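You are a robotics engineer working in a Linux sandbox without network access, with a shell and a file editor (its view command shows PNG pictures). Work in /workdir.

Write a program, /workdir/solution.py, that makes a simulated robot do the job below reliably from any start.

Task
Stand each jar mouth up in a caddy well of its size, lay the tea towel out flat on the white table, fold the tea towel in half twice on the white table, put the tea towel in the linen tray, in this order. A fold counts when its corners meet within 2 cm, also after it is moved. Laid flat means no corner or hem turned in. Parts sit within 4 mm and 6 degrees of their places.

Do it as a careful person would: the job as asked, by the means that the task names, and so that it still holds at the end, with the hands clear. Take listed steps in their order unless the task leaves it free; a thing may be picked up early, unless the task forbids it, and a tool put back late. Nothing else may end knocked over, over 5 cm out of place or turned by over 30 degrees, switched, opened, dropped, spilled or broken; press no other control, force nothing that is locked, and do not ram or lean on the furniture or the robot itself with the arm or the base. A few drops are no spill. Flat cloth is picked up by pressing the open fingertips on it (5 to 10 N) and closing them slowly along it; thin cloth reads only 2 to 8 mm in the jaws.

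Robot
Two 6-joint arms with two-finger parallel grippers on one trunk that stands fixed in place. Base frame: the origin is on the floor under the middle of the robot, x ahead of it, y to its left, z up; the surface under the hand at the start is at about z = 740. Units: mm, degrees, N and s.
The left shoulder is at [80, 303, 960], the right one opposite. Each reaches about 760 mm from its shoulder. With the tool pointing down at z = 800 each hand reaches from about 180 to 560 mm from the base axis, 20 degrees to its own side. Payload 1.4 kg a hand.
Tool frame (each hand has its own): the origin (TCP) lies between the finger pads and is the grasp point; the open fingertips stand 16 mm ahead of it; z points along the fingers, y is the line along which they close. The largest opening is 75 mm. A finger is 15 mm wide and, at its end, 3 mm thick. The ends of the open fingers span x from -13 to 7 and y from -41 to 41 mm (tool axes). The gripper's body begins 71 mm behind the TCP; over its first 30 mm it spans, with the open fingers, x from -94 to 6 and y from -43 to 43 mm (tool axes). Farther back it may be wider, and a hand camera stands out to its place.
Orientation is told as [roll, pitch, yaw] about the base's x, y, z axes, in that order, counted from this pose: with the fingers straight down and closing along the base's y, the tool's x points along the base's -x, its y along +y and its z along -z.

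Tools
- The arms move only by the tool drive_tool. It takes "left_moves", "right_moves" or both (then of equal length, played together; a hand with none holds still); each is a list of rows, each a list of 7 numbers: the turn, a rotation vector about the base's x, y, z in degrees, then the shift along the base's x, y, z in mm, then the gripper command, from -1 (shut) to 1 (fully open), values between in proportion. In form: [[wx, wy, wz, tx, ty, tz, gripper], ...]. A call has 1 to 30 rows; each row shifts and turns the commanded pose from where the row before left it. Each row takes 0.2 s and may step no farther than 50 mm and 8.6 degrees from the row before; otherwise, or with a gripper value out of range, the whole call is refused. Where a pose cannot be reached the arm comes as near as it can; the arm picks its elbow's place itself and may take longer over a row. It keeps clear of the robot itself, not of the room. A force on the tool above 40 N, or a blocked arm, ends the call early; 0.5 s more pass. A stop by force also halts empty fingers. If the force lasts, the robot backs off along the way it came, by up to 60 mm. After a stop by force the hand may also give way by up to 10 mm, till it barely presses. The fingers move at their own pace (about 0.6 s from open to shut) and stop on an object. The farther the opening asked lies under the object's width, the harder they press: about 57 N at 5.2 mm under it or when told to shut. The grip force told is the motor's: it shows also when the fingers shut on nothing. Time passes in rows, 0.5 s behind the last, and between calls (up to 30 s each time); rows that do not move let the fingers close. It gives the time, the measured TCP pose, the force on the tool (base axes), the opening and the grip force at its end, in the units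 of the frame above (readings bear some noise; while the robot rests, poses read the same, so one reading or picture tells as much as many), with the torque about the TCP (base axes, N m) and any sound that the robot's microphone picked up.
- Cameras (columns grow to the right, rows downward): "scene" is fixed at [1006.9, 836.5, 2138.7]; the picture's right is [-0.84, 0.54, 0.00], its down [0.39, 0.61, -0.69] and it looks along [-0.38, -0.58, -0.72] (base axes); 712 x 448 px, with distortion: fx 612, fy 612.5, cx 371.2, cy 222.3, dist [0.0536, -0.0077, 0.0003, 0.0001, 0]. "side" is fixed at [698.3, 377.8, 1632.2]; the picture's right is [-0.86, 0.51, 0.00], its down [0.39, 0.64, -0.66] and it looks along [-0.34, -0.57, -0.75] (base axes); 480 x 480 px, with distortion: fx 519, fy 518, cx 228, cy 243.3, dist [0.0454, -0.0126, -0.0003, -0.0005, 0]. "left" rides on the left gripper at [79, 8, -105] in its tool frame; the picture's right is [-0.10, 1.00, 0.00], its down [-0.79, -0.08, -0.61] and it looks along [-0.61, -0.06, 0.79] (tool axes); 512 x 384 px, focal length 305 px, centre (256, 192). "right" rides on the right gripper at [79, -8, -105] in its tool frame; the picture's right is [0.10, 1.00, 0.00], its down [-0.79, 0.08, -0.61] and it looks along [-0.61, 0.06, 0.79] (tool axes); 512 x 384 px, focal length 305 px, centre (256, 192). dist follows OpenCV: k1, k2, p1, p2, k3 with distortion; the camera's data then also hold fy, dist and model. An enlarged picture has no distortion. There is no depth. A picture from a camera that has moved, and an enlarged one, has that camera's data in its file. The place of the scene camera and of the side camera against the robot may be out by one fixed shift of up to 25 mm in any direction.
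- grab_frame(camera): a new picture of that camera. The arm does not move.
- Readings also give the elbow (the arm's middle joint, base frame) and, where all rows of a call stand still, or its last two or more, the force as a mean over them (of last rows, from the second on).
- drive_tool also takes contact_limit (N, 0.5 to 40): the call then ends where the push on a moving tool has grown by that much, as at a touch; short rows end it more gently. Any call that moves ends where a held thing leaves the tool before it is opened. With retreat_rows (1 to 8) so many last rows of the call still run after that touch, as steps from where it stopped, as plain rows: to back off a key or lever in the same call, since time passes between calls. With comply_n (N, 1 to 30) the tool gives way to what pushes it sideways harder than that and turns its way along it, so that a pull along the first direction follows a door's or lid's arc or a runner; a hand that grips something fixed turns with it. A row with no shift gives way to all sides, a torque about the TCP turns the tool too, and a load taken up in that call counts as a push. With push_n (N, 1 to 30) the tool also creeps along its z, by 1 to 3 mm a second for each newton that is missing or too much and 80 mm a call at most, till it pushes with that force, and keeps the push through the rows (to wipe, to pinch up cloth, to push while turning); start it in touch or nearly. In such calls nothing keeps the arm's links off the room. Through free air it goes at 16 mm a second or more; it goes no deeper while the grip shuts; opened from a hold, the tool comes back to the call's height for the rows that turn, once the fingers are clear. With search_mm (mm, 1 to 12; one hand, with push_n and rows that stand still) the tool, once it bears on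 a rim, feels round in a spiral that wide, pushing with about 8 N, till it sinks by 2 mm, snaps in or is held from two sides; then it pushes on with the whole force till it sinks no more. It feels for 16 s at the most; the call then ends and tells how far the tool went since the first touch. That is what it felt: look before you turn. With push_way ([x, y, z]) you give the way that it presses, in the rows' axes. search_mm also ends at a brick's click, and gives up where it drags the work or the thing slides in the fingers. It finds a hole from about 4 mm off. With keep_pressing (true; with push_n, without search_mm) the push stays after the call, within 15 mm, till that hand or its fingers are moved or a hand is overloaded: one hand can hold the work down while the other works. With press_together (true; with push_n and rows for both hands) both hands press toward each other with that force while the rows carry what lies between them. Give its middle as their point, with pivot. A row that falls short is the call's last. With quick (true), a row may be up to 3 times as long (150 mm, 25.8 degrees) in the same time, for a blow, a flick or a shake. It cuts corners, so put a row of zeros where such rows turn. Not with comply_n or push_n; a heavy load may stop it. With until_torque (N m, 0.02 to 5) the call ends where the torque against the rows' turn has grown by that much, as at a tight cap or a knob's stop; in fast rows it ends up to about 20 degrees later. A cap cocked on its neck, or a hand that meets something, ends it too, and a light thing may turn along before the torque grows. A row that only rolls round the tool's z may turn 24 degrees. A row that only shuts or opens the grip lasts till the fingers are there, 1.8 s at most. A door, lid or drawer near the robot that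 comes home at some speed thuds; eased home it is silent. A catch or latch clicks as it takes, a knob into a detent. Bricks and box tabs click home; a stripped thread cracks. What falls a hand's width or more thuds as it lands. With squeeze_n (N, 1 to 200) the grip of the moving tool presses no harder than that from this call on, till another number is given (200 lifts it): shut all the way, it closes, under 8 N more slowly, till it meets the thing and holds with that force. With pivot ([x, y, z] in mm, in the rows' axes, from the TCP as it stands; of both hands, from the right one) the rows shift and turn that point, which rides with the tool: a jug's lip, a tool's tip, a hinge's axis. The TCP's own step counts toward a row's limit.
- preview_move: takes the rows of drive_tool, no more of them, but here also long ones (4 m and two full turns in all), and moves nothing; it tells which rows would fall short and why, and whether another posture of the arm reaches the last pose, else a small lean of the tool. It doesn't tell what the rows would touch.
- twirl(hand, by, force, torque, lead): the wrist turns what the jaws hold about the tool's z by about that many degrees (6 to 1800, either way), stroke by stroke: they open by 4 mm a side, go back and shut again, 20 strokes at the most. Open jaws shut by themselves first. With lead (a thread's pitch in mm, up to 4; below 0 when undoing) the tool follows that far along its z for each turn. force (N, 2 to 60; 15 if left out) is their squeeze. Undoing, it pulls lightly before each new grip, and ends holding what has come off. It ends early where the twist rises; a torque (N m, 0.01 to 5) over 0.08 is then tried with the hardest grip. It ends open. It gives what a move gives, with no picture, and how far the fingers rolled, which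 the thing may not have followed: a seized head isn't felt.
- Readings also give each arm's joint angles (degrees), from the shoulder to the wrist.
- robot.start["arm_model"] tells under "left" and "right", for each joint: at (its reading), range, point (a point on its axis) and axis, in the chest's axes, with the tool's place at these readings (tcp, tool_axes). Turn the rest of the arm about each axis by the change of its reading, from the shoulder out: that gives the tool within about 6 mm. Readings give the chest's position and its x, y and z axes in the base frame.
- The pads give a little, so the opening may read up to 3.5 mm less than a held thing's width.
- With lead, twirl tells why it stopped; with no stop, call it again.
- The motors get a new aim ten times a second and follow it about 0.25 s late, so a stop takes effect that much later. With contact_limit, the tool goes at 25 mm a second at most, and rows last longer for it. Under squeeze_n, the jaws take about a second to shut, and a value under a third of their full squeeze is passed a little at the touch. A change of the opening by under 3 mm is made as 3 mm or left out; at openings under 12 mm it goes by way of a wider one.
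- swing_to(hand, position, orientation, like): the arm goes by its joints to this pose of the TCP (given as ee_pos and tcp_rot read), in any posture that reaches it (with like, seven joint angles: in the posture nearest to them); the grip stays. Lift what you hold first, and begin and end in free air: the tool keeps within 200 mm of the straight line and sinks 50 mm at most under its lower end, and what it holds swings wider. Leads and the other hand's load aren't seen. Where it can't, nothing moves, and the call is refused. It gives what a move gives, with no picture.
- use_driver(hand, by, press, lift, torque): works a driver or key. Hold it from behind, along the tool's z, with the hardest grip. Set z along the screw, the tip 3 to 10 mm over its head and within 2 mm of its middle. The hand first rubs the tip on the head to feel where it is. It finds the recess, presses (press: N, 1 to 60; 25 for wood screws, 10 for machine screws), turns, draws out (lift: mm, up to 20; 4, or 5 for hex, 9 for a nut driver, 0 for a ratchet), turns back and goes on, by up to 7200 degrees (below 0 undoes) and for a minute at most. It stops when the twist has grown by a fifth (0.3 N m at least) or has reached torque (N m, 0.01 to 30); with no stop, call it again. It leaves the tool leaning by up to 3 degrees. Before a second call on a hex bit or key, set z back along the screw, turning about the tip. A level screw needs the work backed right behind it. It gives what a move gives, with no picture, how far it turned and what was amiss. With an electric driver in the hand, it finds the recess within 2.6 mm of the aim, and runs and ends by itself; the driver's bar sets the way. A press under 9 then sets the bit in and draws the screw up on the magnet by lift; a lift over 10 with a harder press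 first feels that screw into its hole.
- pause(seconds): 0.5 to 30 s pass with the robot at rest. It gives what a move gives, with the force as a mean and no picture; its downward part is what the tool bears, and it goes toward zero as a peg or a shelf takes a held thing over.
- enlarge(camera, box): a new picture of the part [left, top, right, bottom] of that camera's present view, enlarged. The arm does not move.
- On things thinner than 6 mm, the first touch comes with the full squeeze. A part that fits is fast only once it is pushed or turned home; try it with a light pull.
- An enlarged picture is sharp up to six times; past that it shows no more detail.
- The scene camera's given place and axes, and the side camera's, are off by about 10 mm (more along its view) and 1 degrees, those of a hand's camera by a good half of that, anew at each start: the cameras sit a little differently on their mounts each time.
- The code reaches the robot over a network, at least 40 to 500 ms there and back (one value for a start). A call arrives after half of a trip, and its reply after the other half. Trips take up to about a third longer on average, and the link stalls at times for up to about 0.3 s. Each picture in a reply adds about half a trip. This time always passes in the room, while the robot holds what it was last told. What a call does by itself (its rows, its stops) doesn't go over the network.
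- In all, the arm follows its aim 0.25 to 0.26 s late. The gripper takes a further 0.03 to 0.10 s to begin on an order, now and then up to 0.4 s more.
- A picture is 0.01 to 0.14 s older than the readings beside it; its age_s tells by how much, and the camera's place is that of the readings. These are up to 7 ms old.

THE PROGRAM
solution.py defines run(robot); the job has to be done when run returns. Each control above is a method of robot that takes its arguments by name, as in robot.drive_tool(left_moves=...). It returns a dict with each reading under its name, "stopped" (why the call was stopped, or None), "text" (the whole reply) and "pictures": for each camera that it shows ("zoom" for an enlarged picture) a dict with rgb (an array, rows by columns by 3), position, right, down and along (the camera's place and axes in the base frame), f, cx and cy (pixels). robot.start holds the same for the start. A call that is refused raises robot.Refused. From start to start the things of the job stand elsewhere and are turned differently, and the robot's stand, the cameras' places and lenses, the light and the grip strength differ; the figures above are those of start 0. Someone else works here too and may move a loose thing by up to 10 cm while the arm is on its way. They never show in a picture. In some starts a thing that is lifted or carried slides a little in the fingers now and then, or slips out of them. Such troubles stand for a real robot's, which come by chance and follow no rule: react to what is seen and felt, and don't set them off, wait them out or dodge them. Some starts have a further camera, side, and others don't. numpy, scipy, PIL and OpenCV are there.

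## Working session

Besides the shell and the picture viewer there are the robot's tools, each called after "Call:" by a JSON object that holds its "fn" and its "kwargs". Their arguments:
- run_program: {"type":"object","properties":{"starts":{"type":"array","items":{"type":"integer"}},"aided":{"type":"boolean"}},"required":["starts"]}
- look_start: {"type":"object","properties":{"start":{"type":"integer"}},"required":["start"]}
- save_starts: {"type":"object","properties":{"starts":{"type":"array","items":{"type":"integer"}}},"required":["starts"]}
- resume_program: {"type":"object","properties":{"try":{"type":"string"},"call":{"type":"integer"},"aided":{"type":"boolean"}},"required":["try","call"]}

Start 0 reads:
time: 0.0
left_ee_pos: [316.0, 347.1, 958.7]
left_tcp_rot: [0.3, 1.1, 0.5]
left_ft_force: [-0.7, -0.7, 0.2]
left_torque: [0.0, -0.01, 0.01]
left_width: 75.0
left_grip_force: 0.0
left_joint angles: [-8.7, 8.0, 0.0, 101.1, 71.9, 90.5, -8.2]
left_elbow: [116.1, 308.9, 1221.0]
right_ee_pos: [278.1, -316.7, 962.7]
right_tcp_rot: [0.5, -0.1, 0.9]
right_ft_force: [0.9, -0.3, 0.1]
right_torque: [0.05, -0.04, -0.02]
right_width: 75.0
right_grip_force: 0.0
right_joint angles: [-3.8, -2.0, 0.0, 110.4, 71.5, 89.5, -4.7]
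right_elbow: [71.0, -301.1, 1224.0]
chest position: [0.1, 0.0, 960.0]
chest axes: [[1.0, -0.0002, 0.0], [0.0002, 1.0, 0.0], [0.0, 0.0, 1.0]]
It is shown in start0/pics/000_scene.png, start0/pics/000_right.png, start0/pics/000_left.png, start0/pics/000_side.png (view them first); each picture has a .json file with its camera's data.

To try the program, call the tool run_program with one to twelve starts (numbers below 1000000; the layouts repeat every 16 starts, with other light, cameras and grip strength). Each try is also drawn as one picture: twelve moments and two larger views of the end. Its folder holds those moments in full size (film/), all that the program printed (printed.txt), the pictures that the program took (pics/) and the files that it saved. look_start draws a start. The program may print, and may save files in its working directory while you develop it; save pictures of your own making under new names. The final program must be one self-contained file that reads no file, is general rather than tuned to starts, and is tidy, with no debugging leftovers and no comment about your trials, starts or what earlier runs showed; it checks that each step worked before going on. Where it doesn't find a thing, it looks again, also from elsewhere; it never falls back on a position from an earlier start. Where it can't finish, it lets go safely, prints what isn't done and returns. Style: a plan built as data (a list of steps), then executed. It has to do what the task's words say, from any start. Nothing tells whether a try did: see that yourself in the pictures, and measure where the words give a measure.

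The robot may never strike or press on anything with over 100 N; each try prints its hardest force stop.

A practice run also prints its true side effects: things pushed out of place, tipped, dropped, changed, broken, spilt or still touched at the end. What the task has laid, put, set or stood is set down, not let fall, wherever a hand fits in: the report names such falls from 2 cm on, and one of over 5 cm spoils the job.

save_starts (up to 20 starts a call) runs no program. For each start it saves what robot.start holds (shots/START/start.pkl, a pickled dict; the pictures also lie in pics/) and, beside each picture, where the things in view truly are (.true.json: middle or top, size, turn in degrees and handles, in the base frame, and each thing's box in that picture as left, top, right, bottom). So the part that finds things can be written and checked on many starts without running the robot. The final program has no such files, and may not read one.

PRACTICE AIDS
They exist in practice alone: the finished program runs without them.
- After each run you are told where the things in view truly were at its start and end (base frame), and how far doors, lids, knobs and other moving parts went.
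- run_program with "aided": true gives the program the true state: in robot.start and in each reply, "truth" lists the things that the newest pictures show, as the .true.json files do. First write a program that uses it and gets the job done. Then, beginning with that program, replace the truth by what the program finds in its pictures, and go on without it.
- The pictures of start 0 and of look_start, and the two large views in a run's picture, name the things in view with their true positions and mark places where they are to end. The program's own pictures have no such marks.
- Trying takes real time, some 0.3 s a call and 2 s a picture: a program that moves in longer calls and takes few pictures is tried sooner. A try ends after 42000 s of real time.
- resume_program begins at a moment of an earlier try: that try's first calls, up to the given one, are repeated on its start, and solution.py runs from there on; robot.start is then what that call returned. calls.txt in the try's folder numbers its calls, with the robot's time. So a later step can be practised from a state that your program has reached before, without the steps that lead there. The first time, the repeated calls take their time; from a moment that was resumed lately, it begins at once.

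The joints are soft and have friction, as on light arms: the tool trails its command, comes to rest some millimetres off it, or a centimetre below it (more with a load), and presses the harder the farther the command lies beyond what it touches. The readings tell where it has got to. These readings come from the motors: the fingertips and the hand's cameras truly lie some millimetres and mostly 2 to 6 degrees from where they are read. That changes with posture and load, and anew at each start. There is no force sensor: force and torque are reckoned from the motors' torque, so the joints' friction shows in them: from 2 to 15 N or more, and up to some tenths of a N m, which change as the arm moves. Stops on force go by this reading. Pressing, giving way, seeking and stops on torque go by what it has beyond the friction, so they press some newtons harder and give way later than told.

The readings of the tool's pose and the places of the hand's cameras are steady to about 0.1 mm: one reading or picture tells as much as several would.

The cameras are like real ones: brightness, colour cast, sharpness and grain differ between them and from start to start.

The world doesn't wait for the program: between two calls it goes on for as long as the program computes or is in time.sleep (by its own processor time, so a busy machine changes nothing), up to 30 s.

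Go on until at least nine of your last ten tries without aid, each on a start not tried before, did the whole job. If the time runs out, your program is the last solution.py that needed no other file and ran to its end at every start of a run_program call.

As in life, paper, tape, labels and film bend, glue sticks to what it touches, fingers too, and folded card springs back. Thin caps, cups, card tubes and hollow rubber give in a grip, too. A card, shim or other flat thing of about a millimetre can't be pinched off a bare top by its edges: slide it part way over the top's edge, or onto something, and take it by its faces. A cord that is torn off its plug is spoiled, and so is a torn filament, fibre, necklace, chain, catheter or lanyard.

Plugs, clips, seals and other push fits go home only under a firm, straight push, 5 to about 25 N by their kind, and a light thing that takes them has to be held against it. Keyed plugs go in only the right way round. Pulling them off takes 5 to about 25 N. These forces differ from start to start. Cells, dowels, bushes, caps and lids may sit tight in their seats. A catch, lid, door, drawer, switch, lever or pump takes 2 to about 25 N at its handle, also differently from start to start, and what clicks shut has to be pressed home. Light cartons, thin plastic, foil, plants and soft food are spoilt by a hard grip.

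```bash
cd /workdir && ls -laR . | head -60 && for f in start0/pics/*.json; do echo $f; cat $f; echo; done; nproc; free -g; python3 -V; pip list 2>/dev/null
```

```text
.:
total 16
drwxr-xr-x  4 agent agent 4096 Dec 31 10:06 .
drwxr-xr-x 22 root  root  4096 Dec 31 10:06 ..
drwxr-xr-x  2 agent agent 4096 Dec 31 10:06 pics
drwxr-xr-x  3 agent agent 4096 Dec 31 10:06 start0

./pics:
total 8
drwxr-xr-x 2 agent agent 4096 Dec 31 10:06 .
drwxr-xr-x 4 agent agent 4096 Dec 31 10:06 ..

./start0:
total 12
drwxr-xr-x 3 agent agent 4096 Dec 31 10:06 .
drwxr-xr-x 4 agent agent 4096 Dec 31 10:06 ..
drwxr-xr-x 2 agent agent 4096 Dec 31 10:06 pics

./start0/pics:
total 1292
drwxr-xr-x 2 agent agent   4096 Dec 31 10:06 .
drwxr-xr-x 3 agent agent   4096 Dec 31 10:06 ..
-rw-r--r-- 1 agent agent    195 Jan  1  1970 000_left.json
-rw-r--r-- 1 agent agent 243940 Jan  1  1970 000_left.png
-rw-r--r-- 1 agent agent    196 Jan  1  1970 000_right.json
-rw-r--r-- 1 agent agent 273417 Jan  1  1970 000_right.png
-rw-r--r-- 1 agent agent    272 Jan  1  1970 000_scene.json
-rw-r--r-- 1 agent agent 481260 Jan  1  1970 000_scene.png
-rw-r--r-- 1 agent agent    275 Jan  1  1970 000_side.json
-rw-r--r-- 1 agent agent 291822 Jan  1  1970 000_side.png
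start0/pics/000_left.json
{"position": [238.0, 354.4, 1064.8], "right": [0.0882, 0.9961, 0.0028], "down": [0.799, -0.0725, 0.597], "along": [0.5949, -0.0504, -0.8023], "f": 304.7, "cx": 256.0, "cy": 192.0, "age_s": 0.051}
start0/pics/000_right.json
{"position": [198.6, -326.9, 1067.3], "right": [-0.1133, 0.9936, 0.0071], "down": [0.7844, 0.0851, 0.6144], "along": [0.6098, 0.0752, -0.789], "f": 304.7, "cx": 256.0, "cy": 192.0, "age_s": 0.032}
start0/pics/000_scene.json
{"position": [1006.9, 836.5, 2138.7], "right": [-0.8406, 0.5416, 0.0], "down": [0.3902, 0.6056, -0.6936], "along": [-0.3756, -0.583, -0.7204], "f": 612.0, "cx": 371.2, "cy": 222.3, "fy": 612.5, "dist": [0.0536, -0.0077, 0.0003, 0.0001, 0], "model": "radial", "age_s": 0.1}
start0/pics/000_side.json
{"position": [698.3, 377.8, 1632.2], "right": [-0.8587, 0.5126, 0.0], "down": [0.385, 0.6449, -0.6602], "along": [-0.3384, -0.5669, -0.7511], "f": 519.0, "cx": 228.0, "cy": 243.3, "fy": 518.0, "dist": [0.0454, -0.0126, -0.0003, -0.0005, 0], "model": "radial", "age_s": 0.086}
2
               total        used        free      shared  buff/cache   available
Mem:               3           0           3           0           0           3
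Swap:              0           0           0
Python 3.13.15
```

View /workdir/start0/pics/000_scene.png

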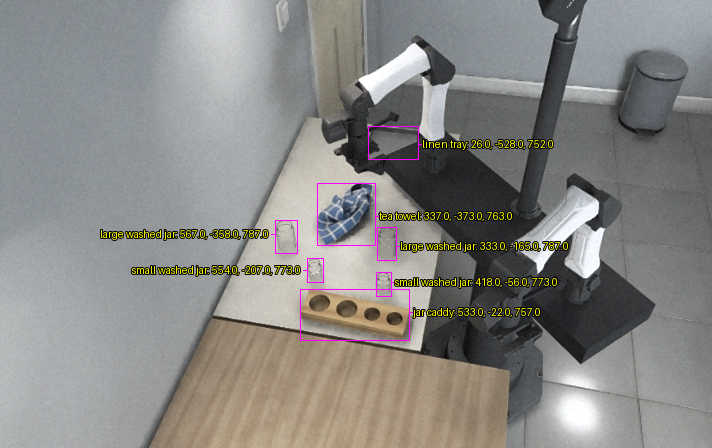

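View /workdir/start0/pics/000_side.png

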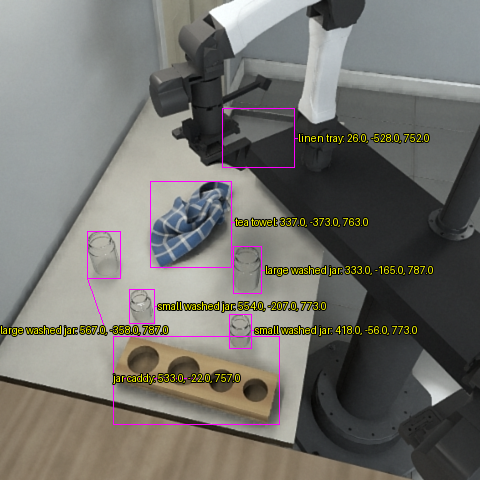

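View /workdir/start0/pics/000_left.png

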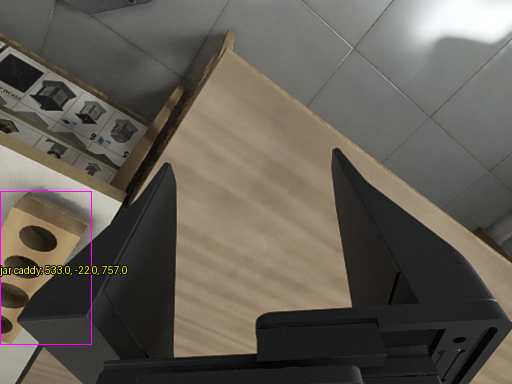

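View /workdir/start0/pics/000_right.png

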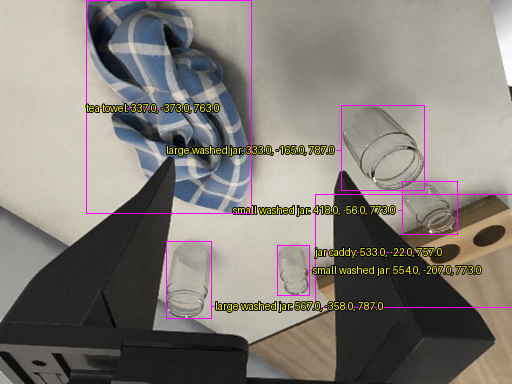

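Call:
{"fn": "save_starts", "kwargs": {"starts": [0,1,2,3,4,5,6,7,8,9,10,11,12,13,14,15]}}

```text
shots/0: start.pkl, pics/000_scene.true.json, pics/000_right.true.json, pics/000_left.true.json, pics/000_side.true.json
shots/1: start.pkl, pics/000_scene.true.json, pics/000_right.true.json, pics/000_left.true.json, pics/000_side.true.json
shots/2: start.pkl, pics/000_scene.true.json, pics/000_right.true.json, pics/000_left.true.json, pics/000_side.true.json
shots/3: start.pkl, pics/000_scene.true.json, pics/000_right.true.json, pics/000_left.true.json, pics/000_side.true.json
shots/4: start.pkl, pics/000_scene.true.json, pics/000_right.true.json, pics/000_left.true.json, pics/000_side.true.json
shots/5: start.pkl, pics/000_scene.true.json, pics/000_right.true.json, pics/000_left.true.json, pics/000_side.true.json
shots/6: start.pkl, pics/000_scene.true.json, pics/000_right.true.json, pics/000_left.true.json, pics/000_side.true.json
shots/7: start.pkl, pics/000_scene.true.json, pics/000_right.true.json, pics/000_left.true.json, pics/000_side.true.json
shots/8: start.pkl, pics/000_scene.true.json, pics/000_right.true.json, pics/000_left.true.json, pics/000_side.true.json
shots/9: start.pkl, pics/000_scene.true.json, pics/000_right.true.json, pics/000_left.true.json, pics/000_side.true.json
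shots/10: start.pkl, pics/000_scene.true.json, pics/000_right.true.json, pics/000_left.true.json, pics/000_side.true.json
shots/11: start.pkl, pics/000_scene.true.json, pics/000_right.true.json, pics/000_left.true.json, pics/000_side.true.json
shots/12: start.pkl, pics/000_scene.true.json, pics/000_right.true.json, pics/000_left.true.json, pics/000_side.true.json
shots/13: start.pkl, pics/000_scene.true.json, pics/000_right.true.json, pics/000_left.true.json, pics/000_side.true.json
shots/14: start.pkl, pics/000_scene.true.json, pics/000_right.true.json, pics/000_left.true.json, pics/000_side.true.json
shots/15: start.pkl, pics/000_scene.true.json, pics/000_right.true.json, pics/000_left.true.json, pics/000_side.true.json
```

```bash
cd /workdir && ls -la shots/0 shots/0/pics; cat shots/0/pics/000_scene.true.json; echo; python3 -c "
import pickle,numpy as np
d=pickle.load(open('shots/0/start.pkl','rb'))
for k,v in d.items():
    if k=='pictures':
        for c,p in v.items(): print(c,{a:(b if a!='rgb' else b.shape) for a,b in p.items()})
    else: print(k,v)
import cv2,scipy,PIL; print(cv2.__version__,scipy.__version__,np.__version__)
"; python3 -c "import matplotlib; print(matplotlib.__version__)"; python3 -c "help('modules')" 2>/dev/null | tail -80; which gcc g++ cc
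```

```text
shots/0:
total 2780
drwxr-xr-x  3 agent agent    4096 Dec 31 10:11 .
drwxr-xr-x 18 agent agent    4096 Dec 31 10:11 ..
drwxr-xr-x  2 agent agent    4096 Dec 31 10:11 pics
-rw-r--r--  1 agent agent 2832948 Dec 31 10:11 start.pkl

shots/0/pics:
total 1340
drwxr-xr-x 2 agent agent   4096 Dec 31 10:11 .
drwxr-xr-x 3 agent agent   4096 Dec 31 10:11 ..
-rw-r--r-- 1 agent agent    195 Jan  1  1970 000_left.json
-rw-r--r-- 1 agent agent 254635 Jan  1  1970 000_left.png
-rw-r--r-- 1 agent agent   1242 Jan  1  1970 000_left.true.json
-rw-r--r-- 1 agent agent    196 Jan  1  1970 000_right.json
-rw-r--r-- 1 agent agent 275731 Jan  1  1970 000_right.png
-rw-r--r-- 1 agent agent   1387 Jan  1  1970 000_right.true.json
-rw-r--r-- 1 agent agent    272 Jan  1  1970 000_scene.json
-rw-r--r-- 1 agent agent 501995 Jan  1  1970 000_scene.png
-rw-r--r-- 1 agent agent   1419 Jan  1  1970 000_scene.true.json
-rw-r--r-- 1 agent agent    275 Jan  1  1970 000_side.json
-rw-r--r-- 1 agent agent 289560 Jan  1  1970 000_side.png
-rw-r--r-- 1 agent agent   1418 Jan  1  1970 000_side.true.json
{"time_s": 0.0, "things": [{"name": "jar caddy", "centre": [533.0, -22.0, 757.0], "size": [80.0, 286.0, 34.0], "yaw": -138.0, "tilt": 0, "foot_top_z": [740.0, 774.0], "box": [300, 289, 409, 340]}, {"name": "small washed jar", "centre": [554.0, -207.0, 773.0], "size": [42.0, 42.0, 66.0], "yaw": -109.0, "tilt": 0, "foot_top_z": [740.0, 806.0], "box": [307, 258, 323, 282]}, {"name": "small washed jar", "centre": [418.0, -56.0, 773.0], "size": [42.0, 42.0, 66.0], "yaw": -148.0, "tilt": 0, "foot_top_z": [740.0, 806.0], "box": [376, 272, 391, 296]}, {"name": "large washed jar", "centre": [567.0, -358.0, 787.0], "size": [56.0, 56.0, 94.0], "yaw": -147.0, "tilt": 0, "foot_top_z": [740.0, 834.0], "box": [275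, 220, 297, 253]}, {"name": "large washed jar", "centre": [333.0, -165.0, 787.0], "size": [56.0, 56.0, 94.0], "yaw": -139.0, "tilt": 0, "foot_top_z": [740.0, 834.0], "box": [377, 227, 396, 260]}, {"name": "tea towel", "centre": [337.0, -373.0, 763.0], "corners": [[214.0, -416.0, 763.0], [238.0, -442.0, 771.0], [457.0, -370.0, 753.0], [469.0, -296.0, 741.0]], "top_z": 802.0, "own_corners": [[355.0, -356.0, 741.0], [214.0, -416.0, 763.0], [297.0, -378.0, 802.0], [461.0, -342.0, 741.0]], "lies_open": 0.23, "box": [317, 183, 375, 245]}, {"name": "linen tray", "centre": [26.0, -528.0, 752.0], "size": [215.0, 255.0, 25.0], "yaw": -135.0, "tilt": 0, "foot_top_z": [740.0, 765.0], "box": [368, 126, 418, 159]}]}
stopped None
text time: 0.0
left_ee_pos: [316.0, 347.1, 958.7]
left_tcp_rot: [0.3, 1.1, 0.5]
left_ft_force: [-0.7, -0.7, 0.2]
left_torque: [0.0, -0.01, 0.01]
left_width: 75.0
left_grip_force: 0.0
left_joint angles: [-8.7, 8.0, 0.0, 101.1, 71.9, 90.5, -8.2]
left_elbow: [116.1, 308.9, 1221.0]
right_ee_pos: [278.1, -316.7, 962.7]
right_tcp_rot: [0.5, -0.1, 0.9]
right_ft_force: [0.9, -0.3, 0.1]
right_torque: [0.05, -0.04, -0.02]
right_width: 75.0
right_grip_force: 0.0
right_joint angles: [-3.8, -2.0, 0.0, 110.4, 71.5, 89.5, -4.7]
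right_elbow: [71.0, -301.1, 1224.0]
chest position: [0.1, 0.0, 960.0]
chest axes: [[1.0, -0.0002, 0.0], [0.0002, 1.0, 0.0], [0.0, 0.0, 1.0]]
time 0.0
left_ee_pos [316.0, 347.1, 958.7]
left_tcp_rot [0.3, 1.1, 0.5]
left_ft_force [-0.7, -0.7, 0.2]
left_torque [0.0, -0.01, 0.01]
left_width 75.0
left_grip_force 0.0
left_joint angles [-8.7, 8.0, 0.0, 101.1, 71.9, 90.5, -8.2]
left_elbow [116.1, 308.9, 1221.0]
right_ee_pos [278.1, -316.7, 962.7]
right_tcp_rot [0.5, -0.1, 0.9]
right_ft_force [0.9, -0.3, 0.1]
right_torque [0.05, -0.04, -0.02]
right_width 75.0
right_grip_force 0.0
right_joint angles [-3.8, -2.0, 0.0, 110.4, 71.5, 89.5, -4.7]
right_elbow [71.0, -301.1, 1224.0]
chest position [0.1, 0.0, 960.0]
chest axes [[1.0, -0.0002, 0.0], [0.0002, 1.0, 0.0], [0.0, 0.0, 1.0]]
scene {'position': array([1006.9,  836.5, 2138.7]), 'right': array([-0.8406,  0.5416,  0.    ]), 'down': array([ 0.3902,  0.6056, -0.6936]), 'along': array([-0.3756, -0.583 , -0.7204]), 'f': 612.0, 'cx': 371.2, 'cy': 222.3, 'fy': 612.5, 'dist': array([ 0.0536, -0.0077,  0.0003,  0.0001,  0.    ]), 'model': 'radial', 'age_s': 0.1, 'rgb': (448, 712, 3)}
right {'position': array([ 198.6, -326.9, 1067.3]), 'right': array([-0.1133,  0.9936,  0.0071]), 'down': array([0.7844, 0.0851, 0.6144]), 'along': array([ 0.6098,  0.0752, -0.789 ]), 'f': 304.7, 'cx': 256.0, 'cy': 192.0, 'age_s': 0.032, 'rgb': (384, 512, 3)}
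left {'position': array([ 238. ,  354.4, 1064.8]), 'right': array([0.0882, 0.9961, 0.0028]), 'down': array([ 0.799 , -0.0725,  0.597 ]), 'along': array([ 0.5949, -0.0504, -0.8023]), 'f': 304.7, 'cx': 256.0, 'cy': 192.0, 'age_s': 0.051, 'rgb': (384, 512, 3)}
side {'position': array([ 698.3,  377.8, 1632.2]), 'right': array([-0.8587,  0.5126,  0.    ]), 'down': array([ 0.385 ,  0.6449, -0.6602]), 'along': array([-0.3384, -0.5669, -0.7511]), 'f': 519.0, 'cx': 228.0, 'cy': 243.3, 'fy': 518.0, 'dist': array([ 0.0454, -0.0126, -0.0003, -0.0005,  0.    ]), 'model': 'radial', 'age_s': 0.086, 'rgb': (480, 480, 3)}
arm_model {'left': {'at': [-8.75, 7.98, 0.0, 101.11, 71.92, 90.45, -8.23], 'range': [[-148.0, 173.0], [-88.0, 118.0], [0.0, 0.0], [2.0, 175.0], [-88.0, 88.0], [2.0, 178.0], [-118.0, 118.0]], 'point': [[60.0, 300.0, -40.9], [79.8, 303.0, 0.0], [79.8, 303.0, 0.0], [116.0, 308.6, 261.4], [364.2, 346.8, 238.0], [402.0, 352.6, 163.3], [362.3, 346.8, 128.7]], 'axis': [[0.0, 0.0, -1.0], [-0.1521, 0.9884, 0.0], [0.0, 0.0, 0.0], [-0.1521, 0.9884, 0.0], [-0.1521, 0.9884, 0.0], [0.9882, 0.1521, -0.0176], [0.0186, -0.0052, 0.9998]], 'slides': [False, False, False, False, False, False, False], 'tcp': [315.9, 347.1, -1.4], 'tool_axes': [[-0.9998, -0.0091, 0.0186], [-0.009, 0.9999, 0.0053], [-0.0186, 0.0052, -0.9998]]}, 'right': {'at': [-3.77, -1.97, 0.0, 110.42, 71.47, 89.52, -4.67], 'range': [[-148.0, 173.0], [-88.0, 118.0], [0.0, 0.0], [2.0, 175.0], [-88.0, 88.0], [2.0, 178.0], [-118.0, 118.0]], 'point': [[60.0, -300.0, -40.9], [80.0, -301.3, 0.0], [80.0, -301.3, 0.0], [70.9, -300.7, 263.8], [321.8, -317.2, 243.2], [361.3, -319.8, 169.2], [321.9, -316.9, 133.9]], 'axis': [[0.0, 0.0, 1.0], [0.0657, 0.9978, 0.0], [0.0, 0.0, 0.0], [0.0657, 0.9978, 0.0], [0.0657, 0.9978, 0.0], [-0.9978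, 0.0657, -0.0013], [0.0019, 0.0082, -1.0]], 'slides': [False, False, False, False, False, False, False], 'tcp': [278.2, -316.6, 2.8], 'tool_axes': [[-0.9999, -0.0157, -0.002], [-0.0158, 0.9998, 0.0082], [0.0019, 0.0082, -1.0]]}}
4.12.0 1.16.1 2.3.5
__future__          _string             fileinput           resource
__hello__           _strptime           fnmatch             rlcompleter
__phello__          _struct             fractions           robot_link
_abc                _suggestions        fsspec              runpy
_aix_support        _symtable           ftplib              sched
_android_support    _sysconfig          functools           scipy
_apple_support      _sysconfigdata__linux_x86_64-linux-gnu gc                  secrets
_ast                _testbuffer         genericpath         select
_asyncio            _testcapi           getopt              selectors
_bisect             _testclinic         getpass             shelve
_blake2             _testclinic_limited gettext             shlex
_bz2                _testexternalinspection glfw                shutil
_codecs             _testimportmultiple glob                signal
_codecs_cn          _testinternalcapi   graphlib            site
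_codecs_hk          _testlimitedcapi    grp                 smtplib
_codecs_iso2022     _testmultiphase     gzip                socket
_codecs_jp          _testsinglephase    hashlib             socketserver
_codecs_kr          _thread             heapq               sqlite3
_codecs_tw          _threading_local    hmac                sre_compile
_collections        _tokenize           html                sre_constants
_collections_abc    _tracemalloc        http                sre_parse
_colorize           _typing             idlelib             ssl
_compat_pickle      _uuid               imaplib             stat
_compression        _warnings           importlib           statistics
_contextvars        _weakref            importlib_resources string
_csv                _weakrefset         inspect             stringprep
_ctypes             _xxtestfuzz         io                  struct
_ctypes_test        _zoneinfo           ipaddress           subprocess
_curses             abc                 itertools           symtable
_curses_panel       absl                json                sys
_datetime           antigravity         keyword             sysconfig
_dbm                argparse            linecache           syslog
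_decimal            array               locale              tabnanny
_elementtree        ast                 logging             tarfile
_functools          asyncio             lzma                tempfile
_gdbm               atexit              mailbox             termios
_hashlib            base64              marshal             test
_heapq              bdb                 math                textwrap
_imp                binascii            mimetypes           this
_interpchannels     bisect              mmap                threading
_interpqueues       builtins            modulefinder        time
_interpreters       bz2                 mujoco              timeit
_io                 cProfile            multiprocessing     tkinter
_ios_support        calendar            netrc               token
_json               cmath               ntpath              tokenize
_locale             cmd                 nturl2path          tomllib
_lsprof             code                numbers             trace
_lzma               codecs              numpy               traceback
_markupbase         codeop              opcode              tracemalloc
_md5                collections         operator            tty
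_multibytecodec     colorsys            optparse            turtle
_multiprocessing    compileall          os                  turtledemo
_opcode             concurrent          pathlib             types
_opcode_metadata    configparser        pdb                 typing
_operator           contextlib          pickle              typing_extensions
_osx_support        contextvars         pickletools         unicodedata
_pickle             copy                pkgutil             unittest
_posixshmem         copyreg             platform            urllib
_posixsubprocess    csv                 plistlib            uuid
_py_abc             ctypes              poplib              venv
_pydatetime         curses              posix               warnings
_pydecimal          cv2                 posixpath           wave
_pyio               dataclasses         pprint              weakref
_pylong             datetime            profile             webbrowser
_pyrepl             dbm                 pstats              wsgiref
_queue              decimal             pty                 xml
_random             difflib             pwd                 xmlrpc
_sha1               dis                 py_compile          xxlimited
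_sha2               doctest             pyclbr              xxlimited_35
_sha3               email               pydoc               xxsubtype
_signal             encodings           pydoc_data          zipapp
_sitebuiltins       ensurepip           pyexpat             zipfile
_socket             enum                queue               zipimport
_sqlite3            errno               quopri              zipp
_sre                etils               random              zlib
_ssl                faulthandler        re                  zoneinfo

Enter any module name to get more help.  Or, type "modules spam" to search
for modules whose name or summary contain the string "spam".
Traceback (most recent call last):
  File "<string>", line 1, in <module>
    import matplotlib; print(matplotlib.__version__)
    ^^^^^^^^^^^^^^^^^
ModuleNotFoundError: No module named 'matplotlib'
which: no gcc in (/usr/local/sbin:/usr/local/bin:/usr/sbin:/usr/bin:/sbin:/bin)
which: no g++ in (/usr/local/sbin:/usr/local/bin:/usr/sbin:/usr/bin:/sbin:/bin)
which: no cc in (/usr/local/sbin:/usr/local/bin:/usr/sbin:/usr/bin:/sbin:/bin)
```

```bash
cd /workdir && mkdir -p dev view && python3 -c "
import cv2,numpy as np
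for k in range(4):
    ims=[cv2.imread(f'shots/{i}/pics/000_scene.png') for i in range(4*k,4*k+4)]
    print([i.shape for i in ims])
    cv2.imwrite(f'view/scenes{k}.png',np.vstack([np.hstack(ims[:2]),np.hstack(ims[2:])]))
"
```

```text
[(448, 712, 3), (448, 712, 3), (448, 712, 3), (448, 712, 3)]
[(448, 712, 3), (448, 712, 3), (448, 712, 3), (448, 712, 3)]
[(448, 712, 3), (448, 712, 3), (448, 712, 3), (448, 712, 3)]
[(448, 712, 3), (448, 712, 3), (448, 712, 3), (448, 712, 3)]
```

View /workdir/view/scenes0.png

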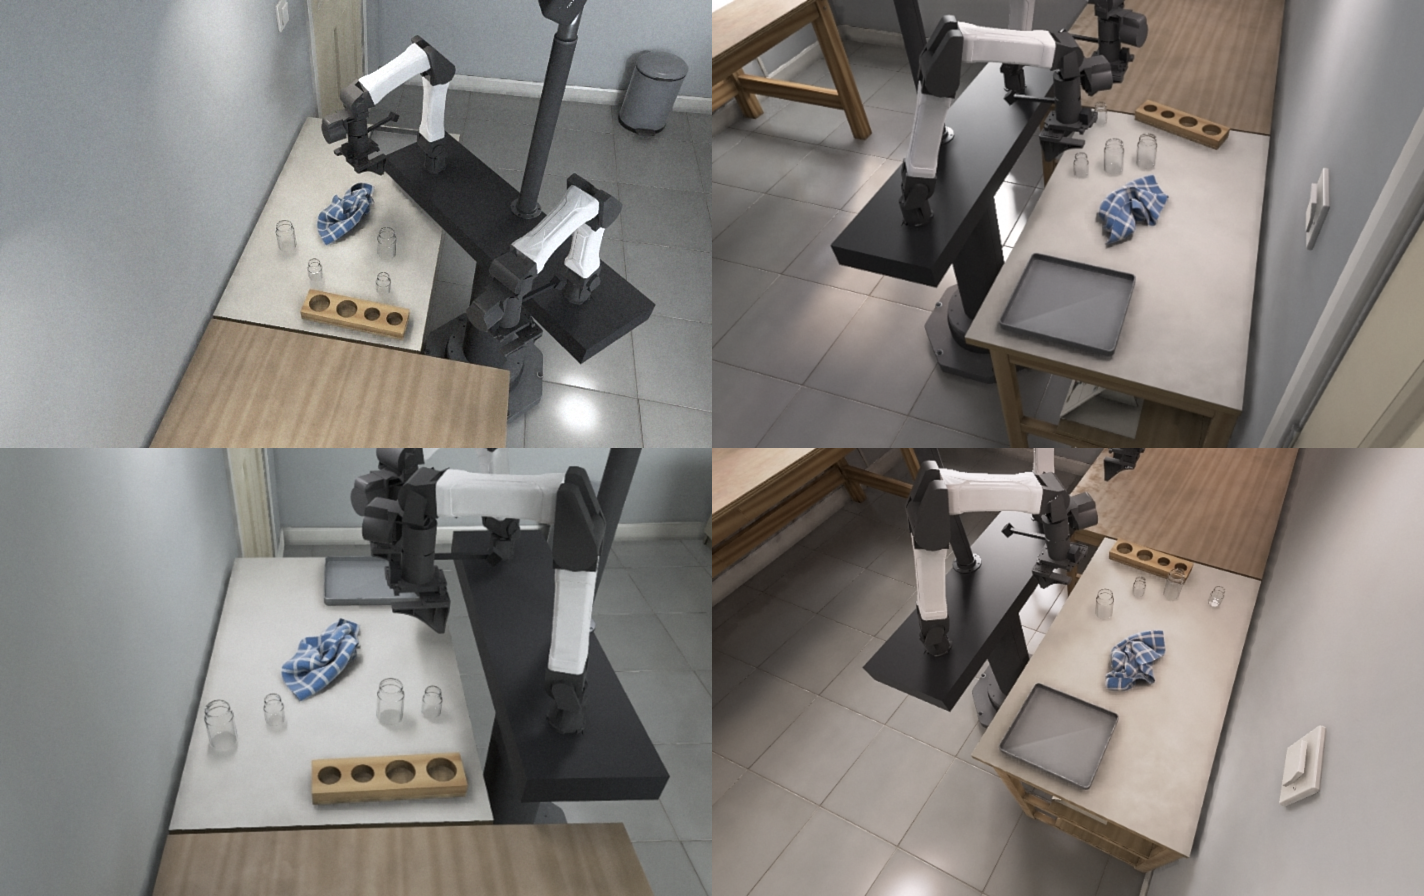

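View /workdir/view/scenes1.png

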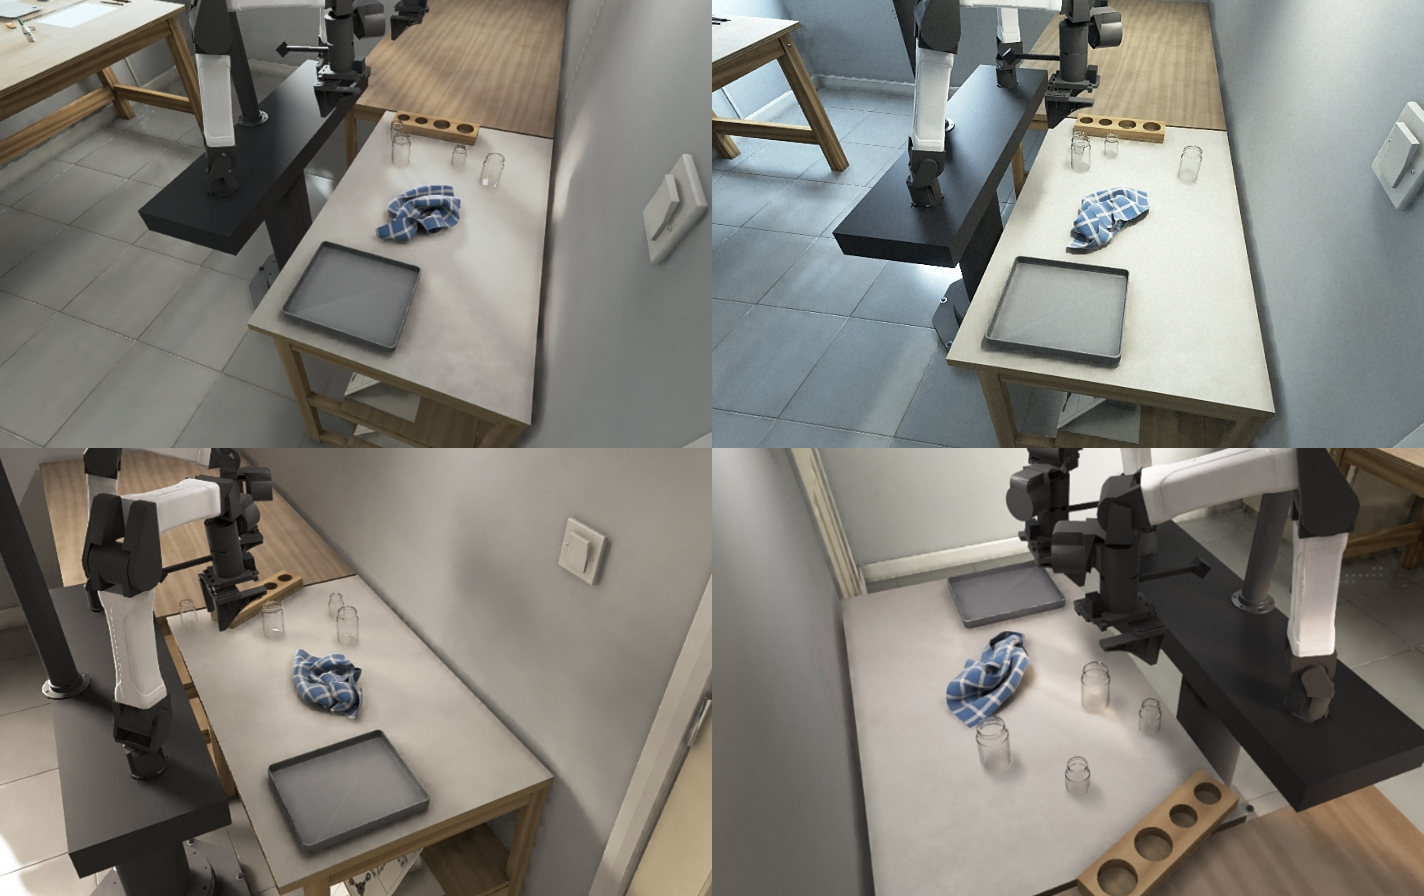

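View /workdir/view/scenes2.png

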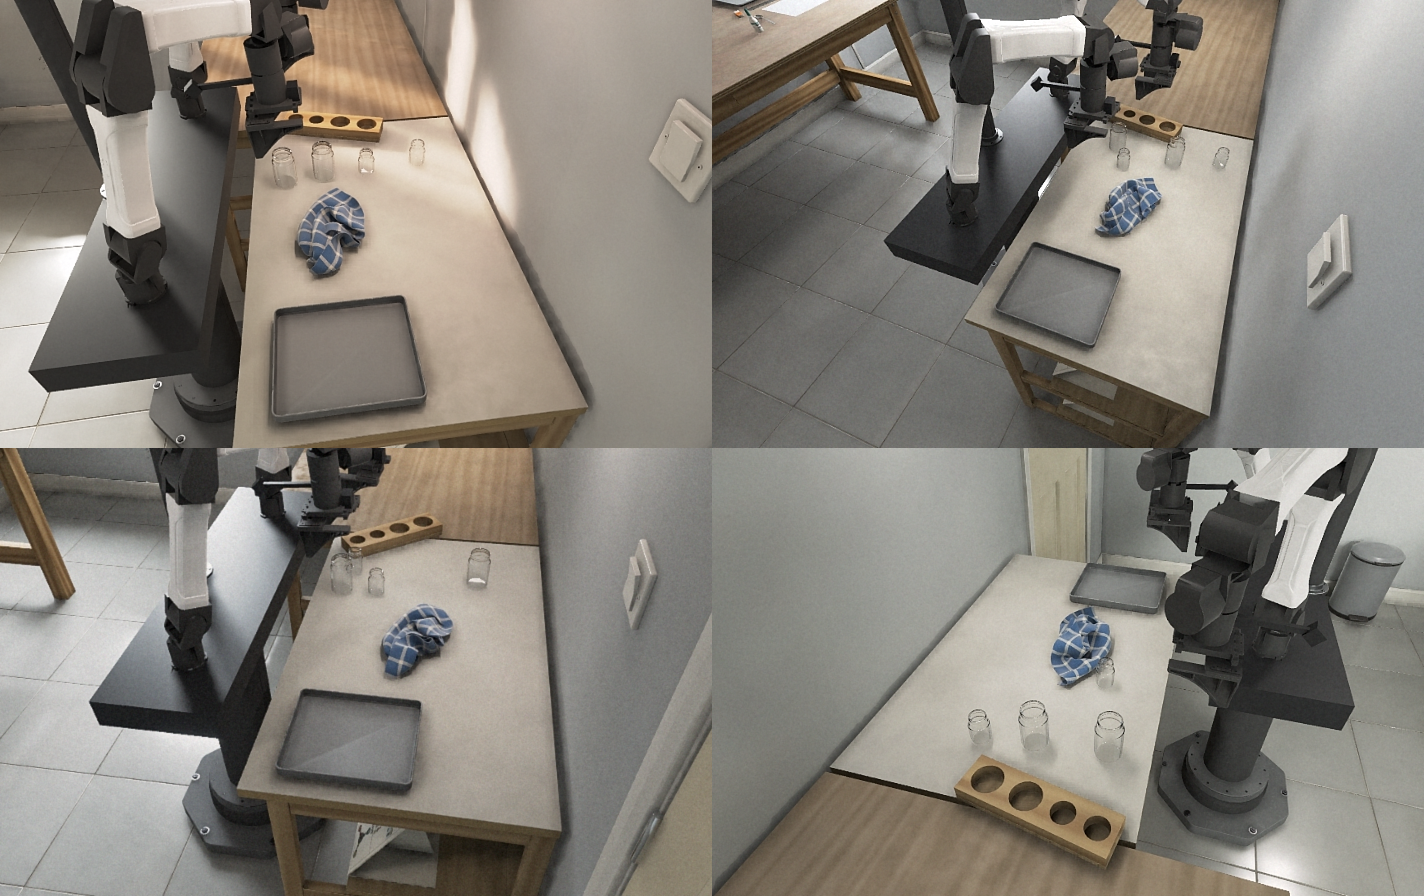

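View /workdir/view/scenes3.png

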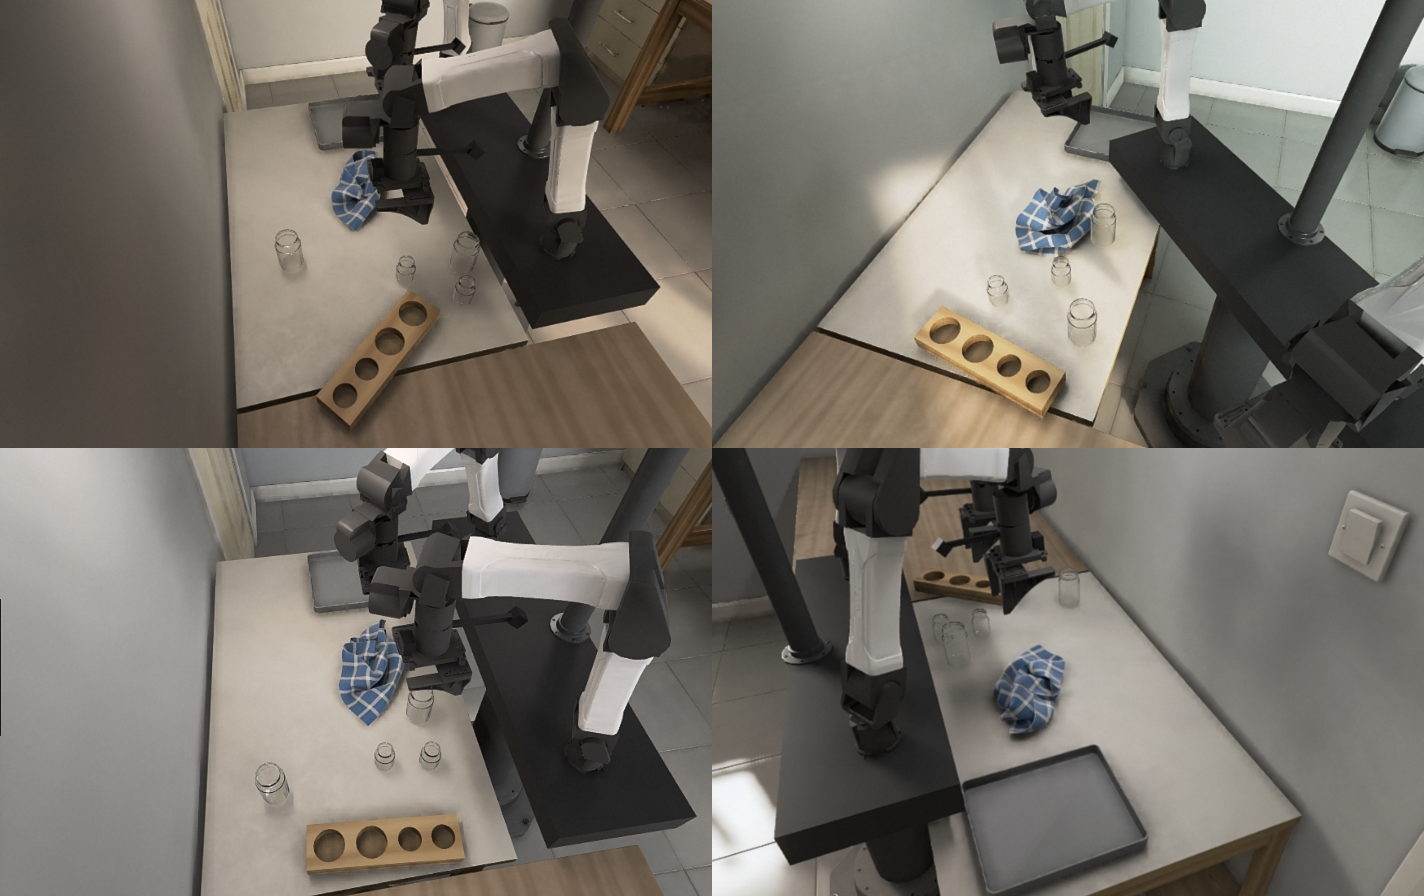

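```bash
cd /workdir && python3 -c "
import json,pickle
for i in range(16):
    d=pickle.load(open(f'shots/{i}/start.pkl','rb'))
    print('==',i,list(d['pictures']),d['left_ee_pos'],d['right_ee_pos'],d['chest position'],d['pictures']['scene']['position'], d['pictures']['side']['position'])
    seen={}
    for c in ['scene','side','right','left']:
        for t in json.load(open(f'shots/{i}/pics/000_{c}.true.json'))['things']:
            seen[(t['name'],tuple(t['centre']))]=t
    for t in seen.values():
        t.pop('box')
        print('  ',*t.values())
"
```

```text
== 0 ['scene', 'right', 'left', 'side'] [316.0, 347.1, 958.7] [278.1, -316.7, 962.7] [0.1, 0.0, 960.0] [1006.9  836.5 2138.7] [ 698.3  377.8 1632.2]
   jar caddy [533.0, -22.0, 757.0] [80.0, 286.0, 34.0] -138.0 0 [740.0, 774.0]Traceback (most recent call last):
  File "<string>", line 11, in <module>
    t.pop('box')
    ~~~~~^^^^^^^
KeyError: 'box'
```

```bash
cd /workdir && python3 -c "
import json,pickle
for i in range(16):
    d=pickle.load(open(f'shots/{i}/start.pkl','rb'))
    print('==',i,d['right_ee_pos'],d['pictures']['scene']['position'], d['pictures']['side']['position'])
    seen={}
    for c in ['scene','side','right','left']:
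        for t in json.load(open(f'shots/{i}/pics/000_{c}.true.json'))['things']:
            seen[(t['name'],tuple(t['centre']))]=t
    for t in seen.values():
        t.pop('box',None)
        if 'jar' in t['name'] and 'caddy' not in t['name']: print('  ',t['name'][:5],t['centre'],t['size'],t['tilt'],end=';')
        elif 'towel' in t['name']: print('\n   towel',t['centre'],t['own_corners'],t['top_z'],t['lies_open'])
        else: print('  ',*list(t.values())[:4])
" | sed 's/\.0\b//g'
```

```text
== 0 [278.1, -316.7, 962.7] [1006.9  836.5 2138.7] [ 698.3  377.8 1632.2]
   jar caddy [533, -22, 757] [80, 286, 34] -138
   small [554, -207, 773] [42, 42, 66] 0;   small [418, -56, 773] [42, 42, 66] 0;   large [567, -358, 787] [56, 56, 94] 0;   large [333, -165, 787] [56, 56, 94] 0;
   towel [337, -373, 763] [[355, -356, 741], [214, -416, 763], [297, -378, 802], [461, -342, 741]] 802 0.23
   linen tray [26, -528, 752] [215, 255, 25] -135
== 1 [320.4, -90.2, 964.8] [  702.7 -1072.8  1754.8] [ 665.   787.6 1541.1]Traceback (most recent call last):
  File "<string>", line 9, in <module>
    seen[(t['name'],tuple(t['centre']))]=t
                          ~^^^^^^^^^^
KeyError: 'centre'
```

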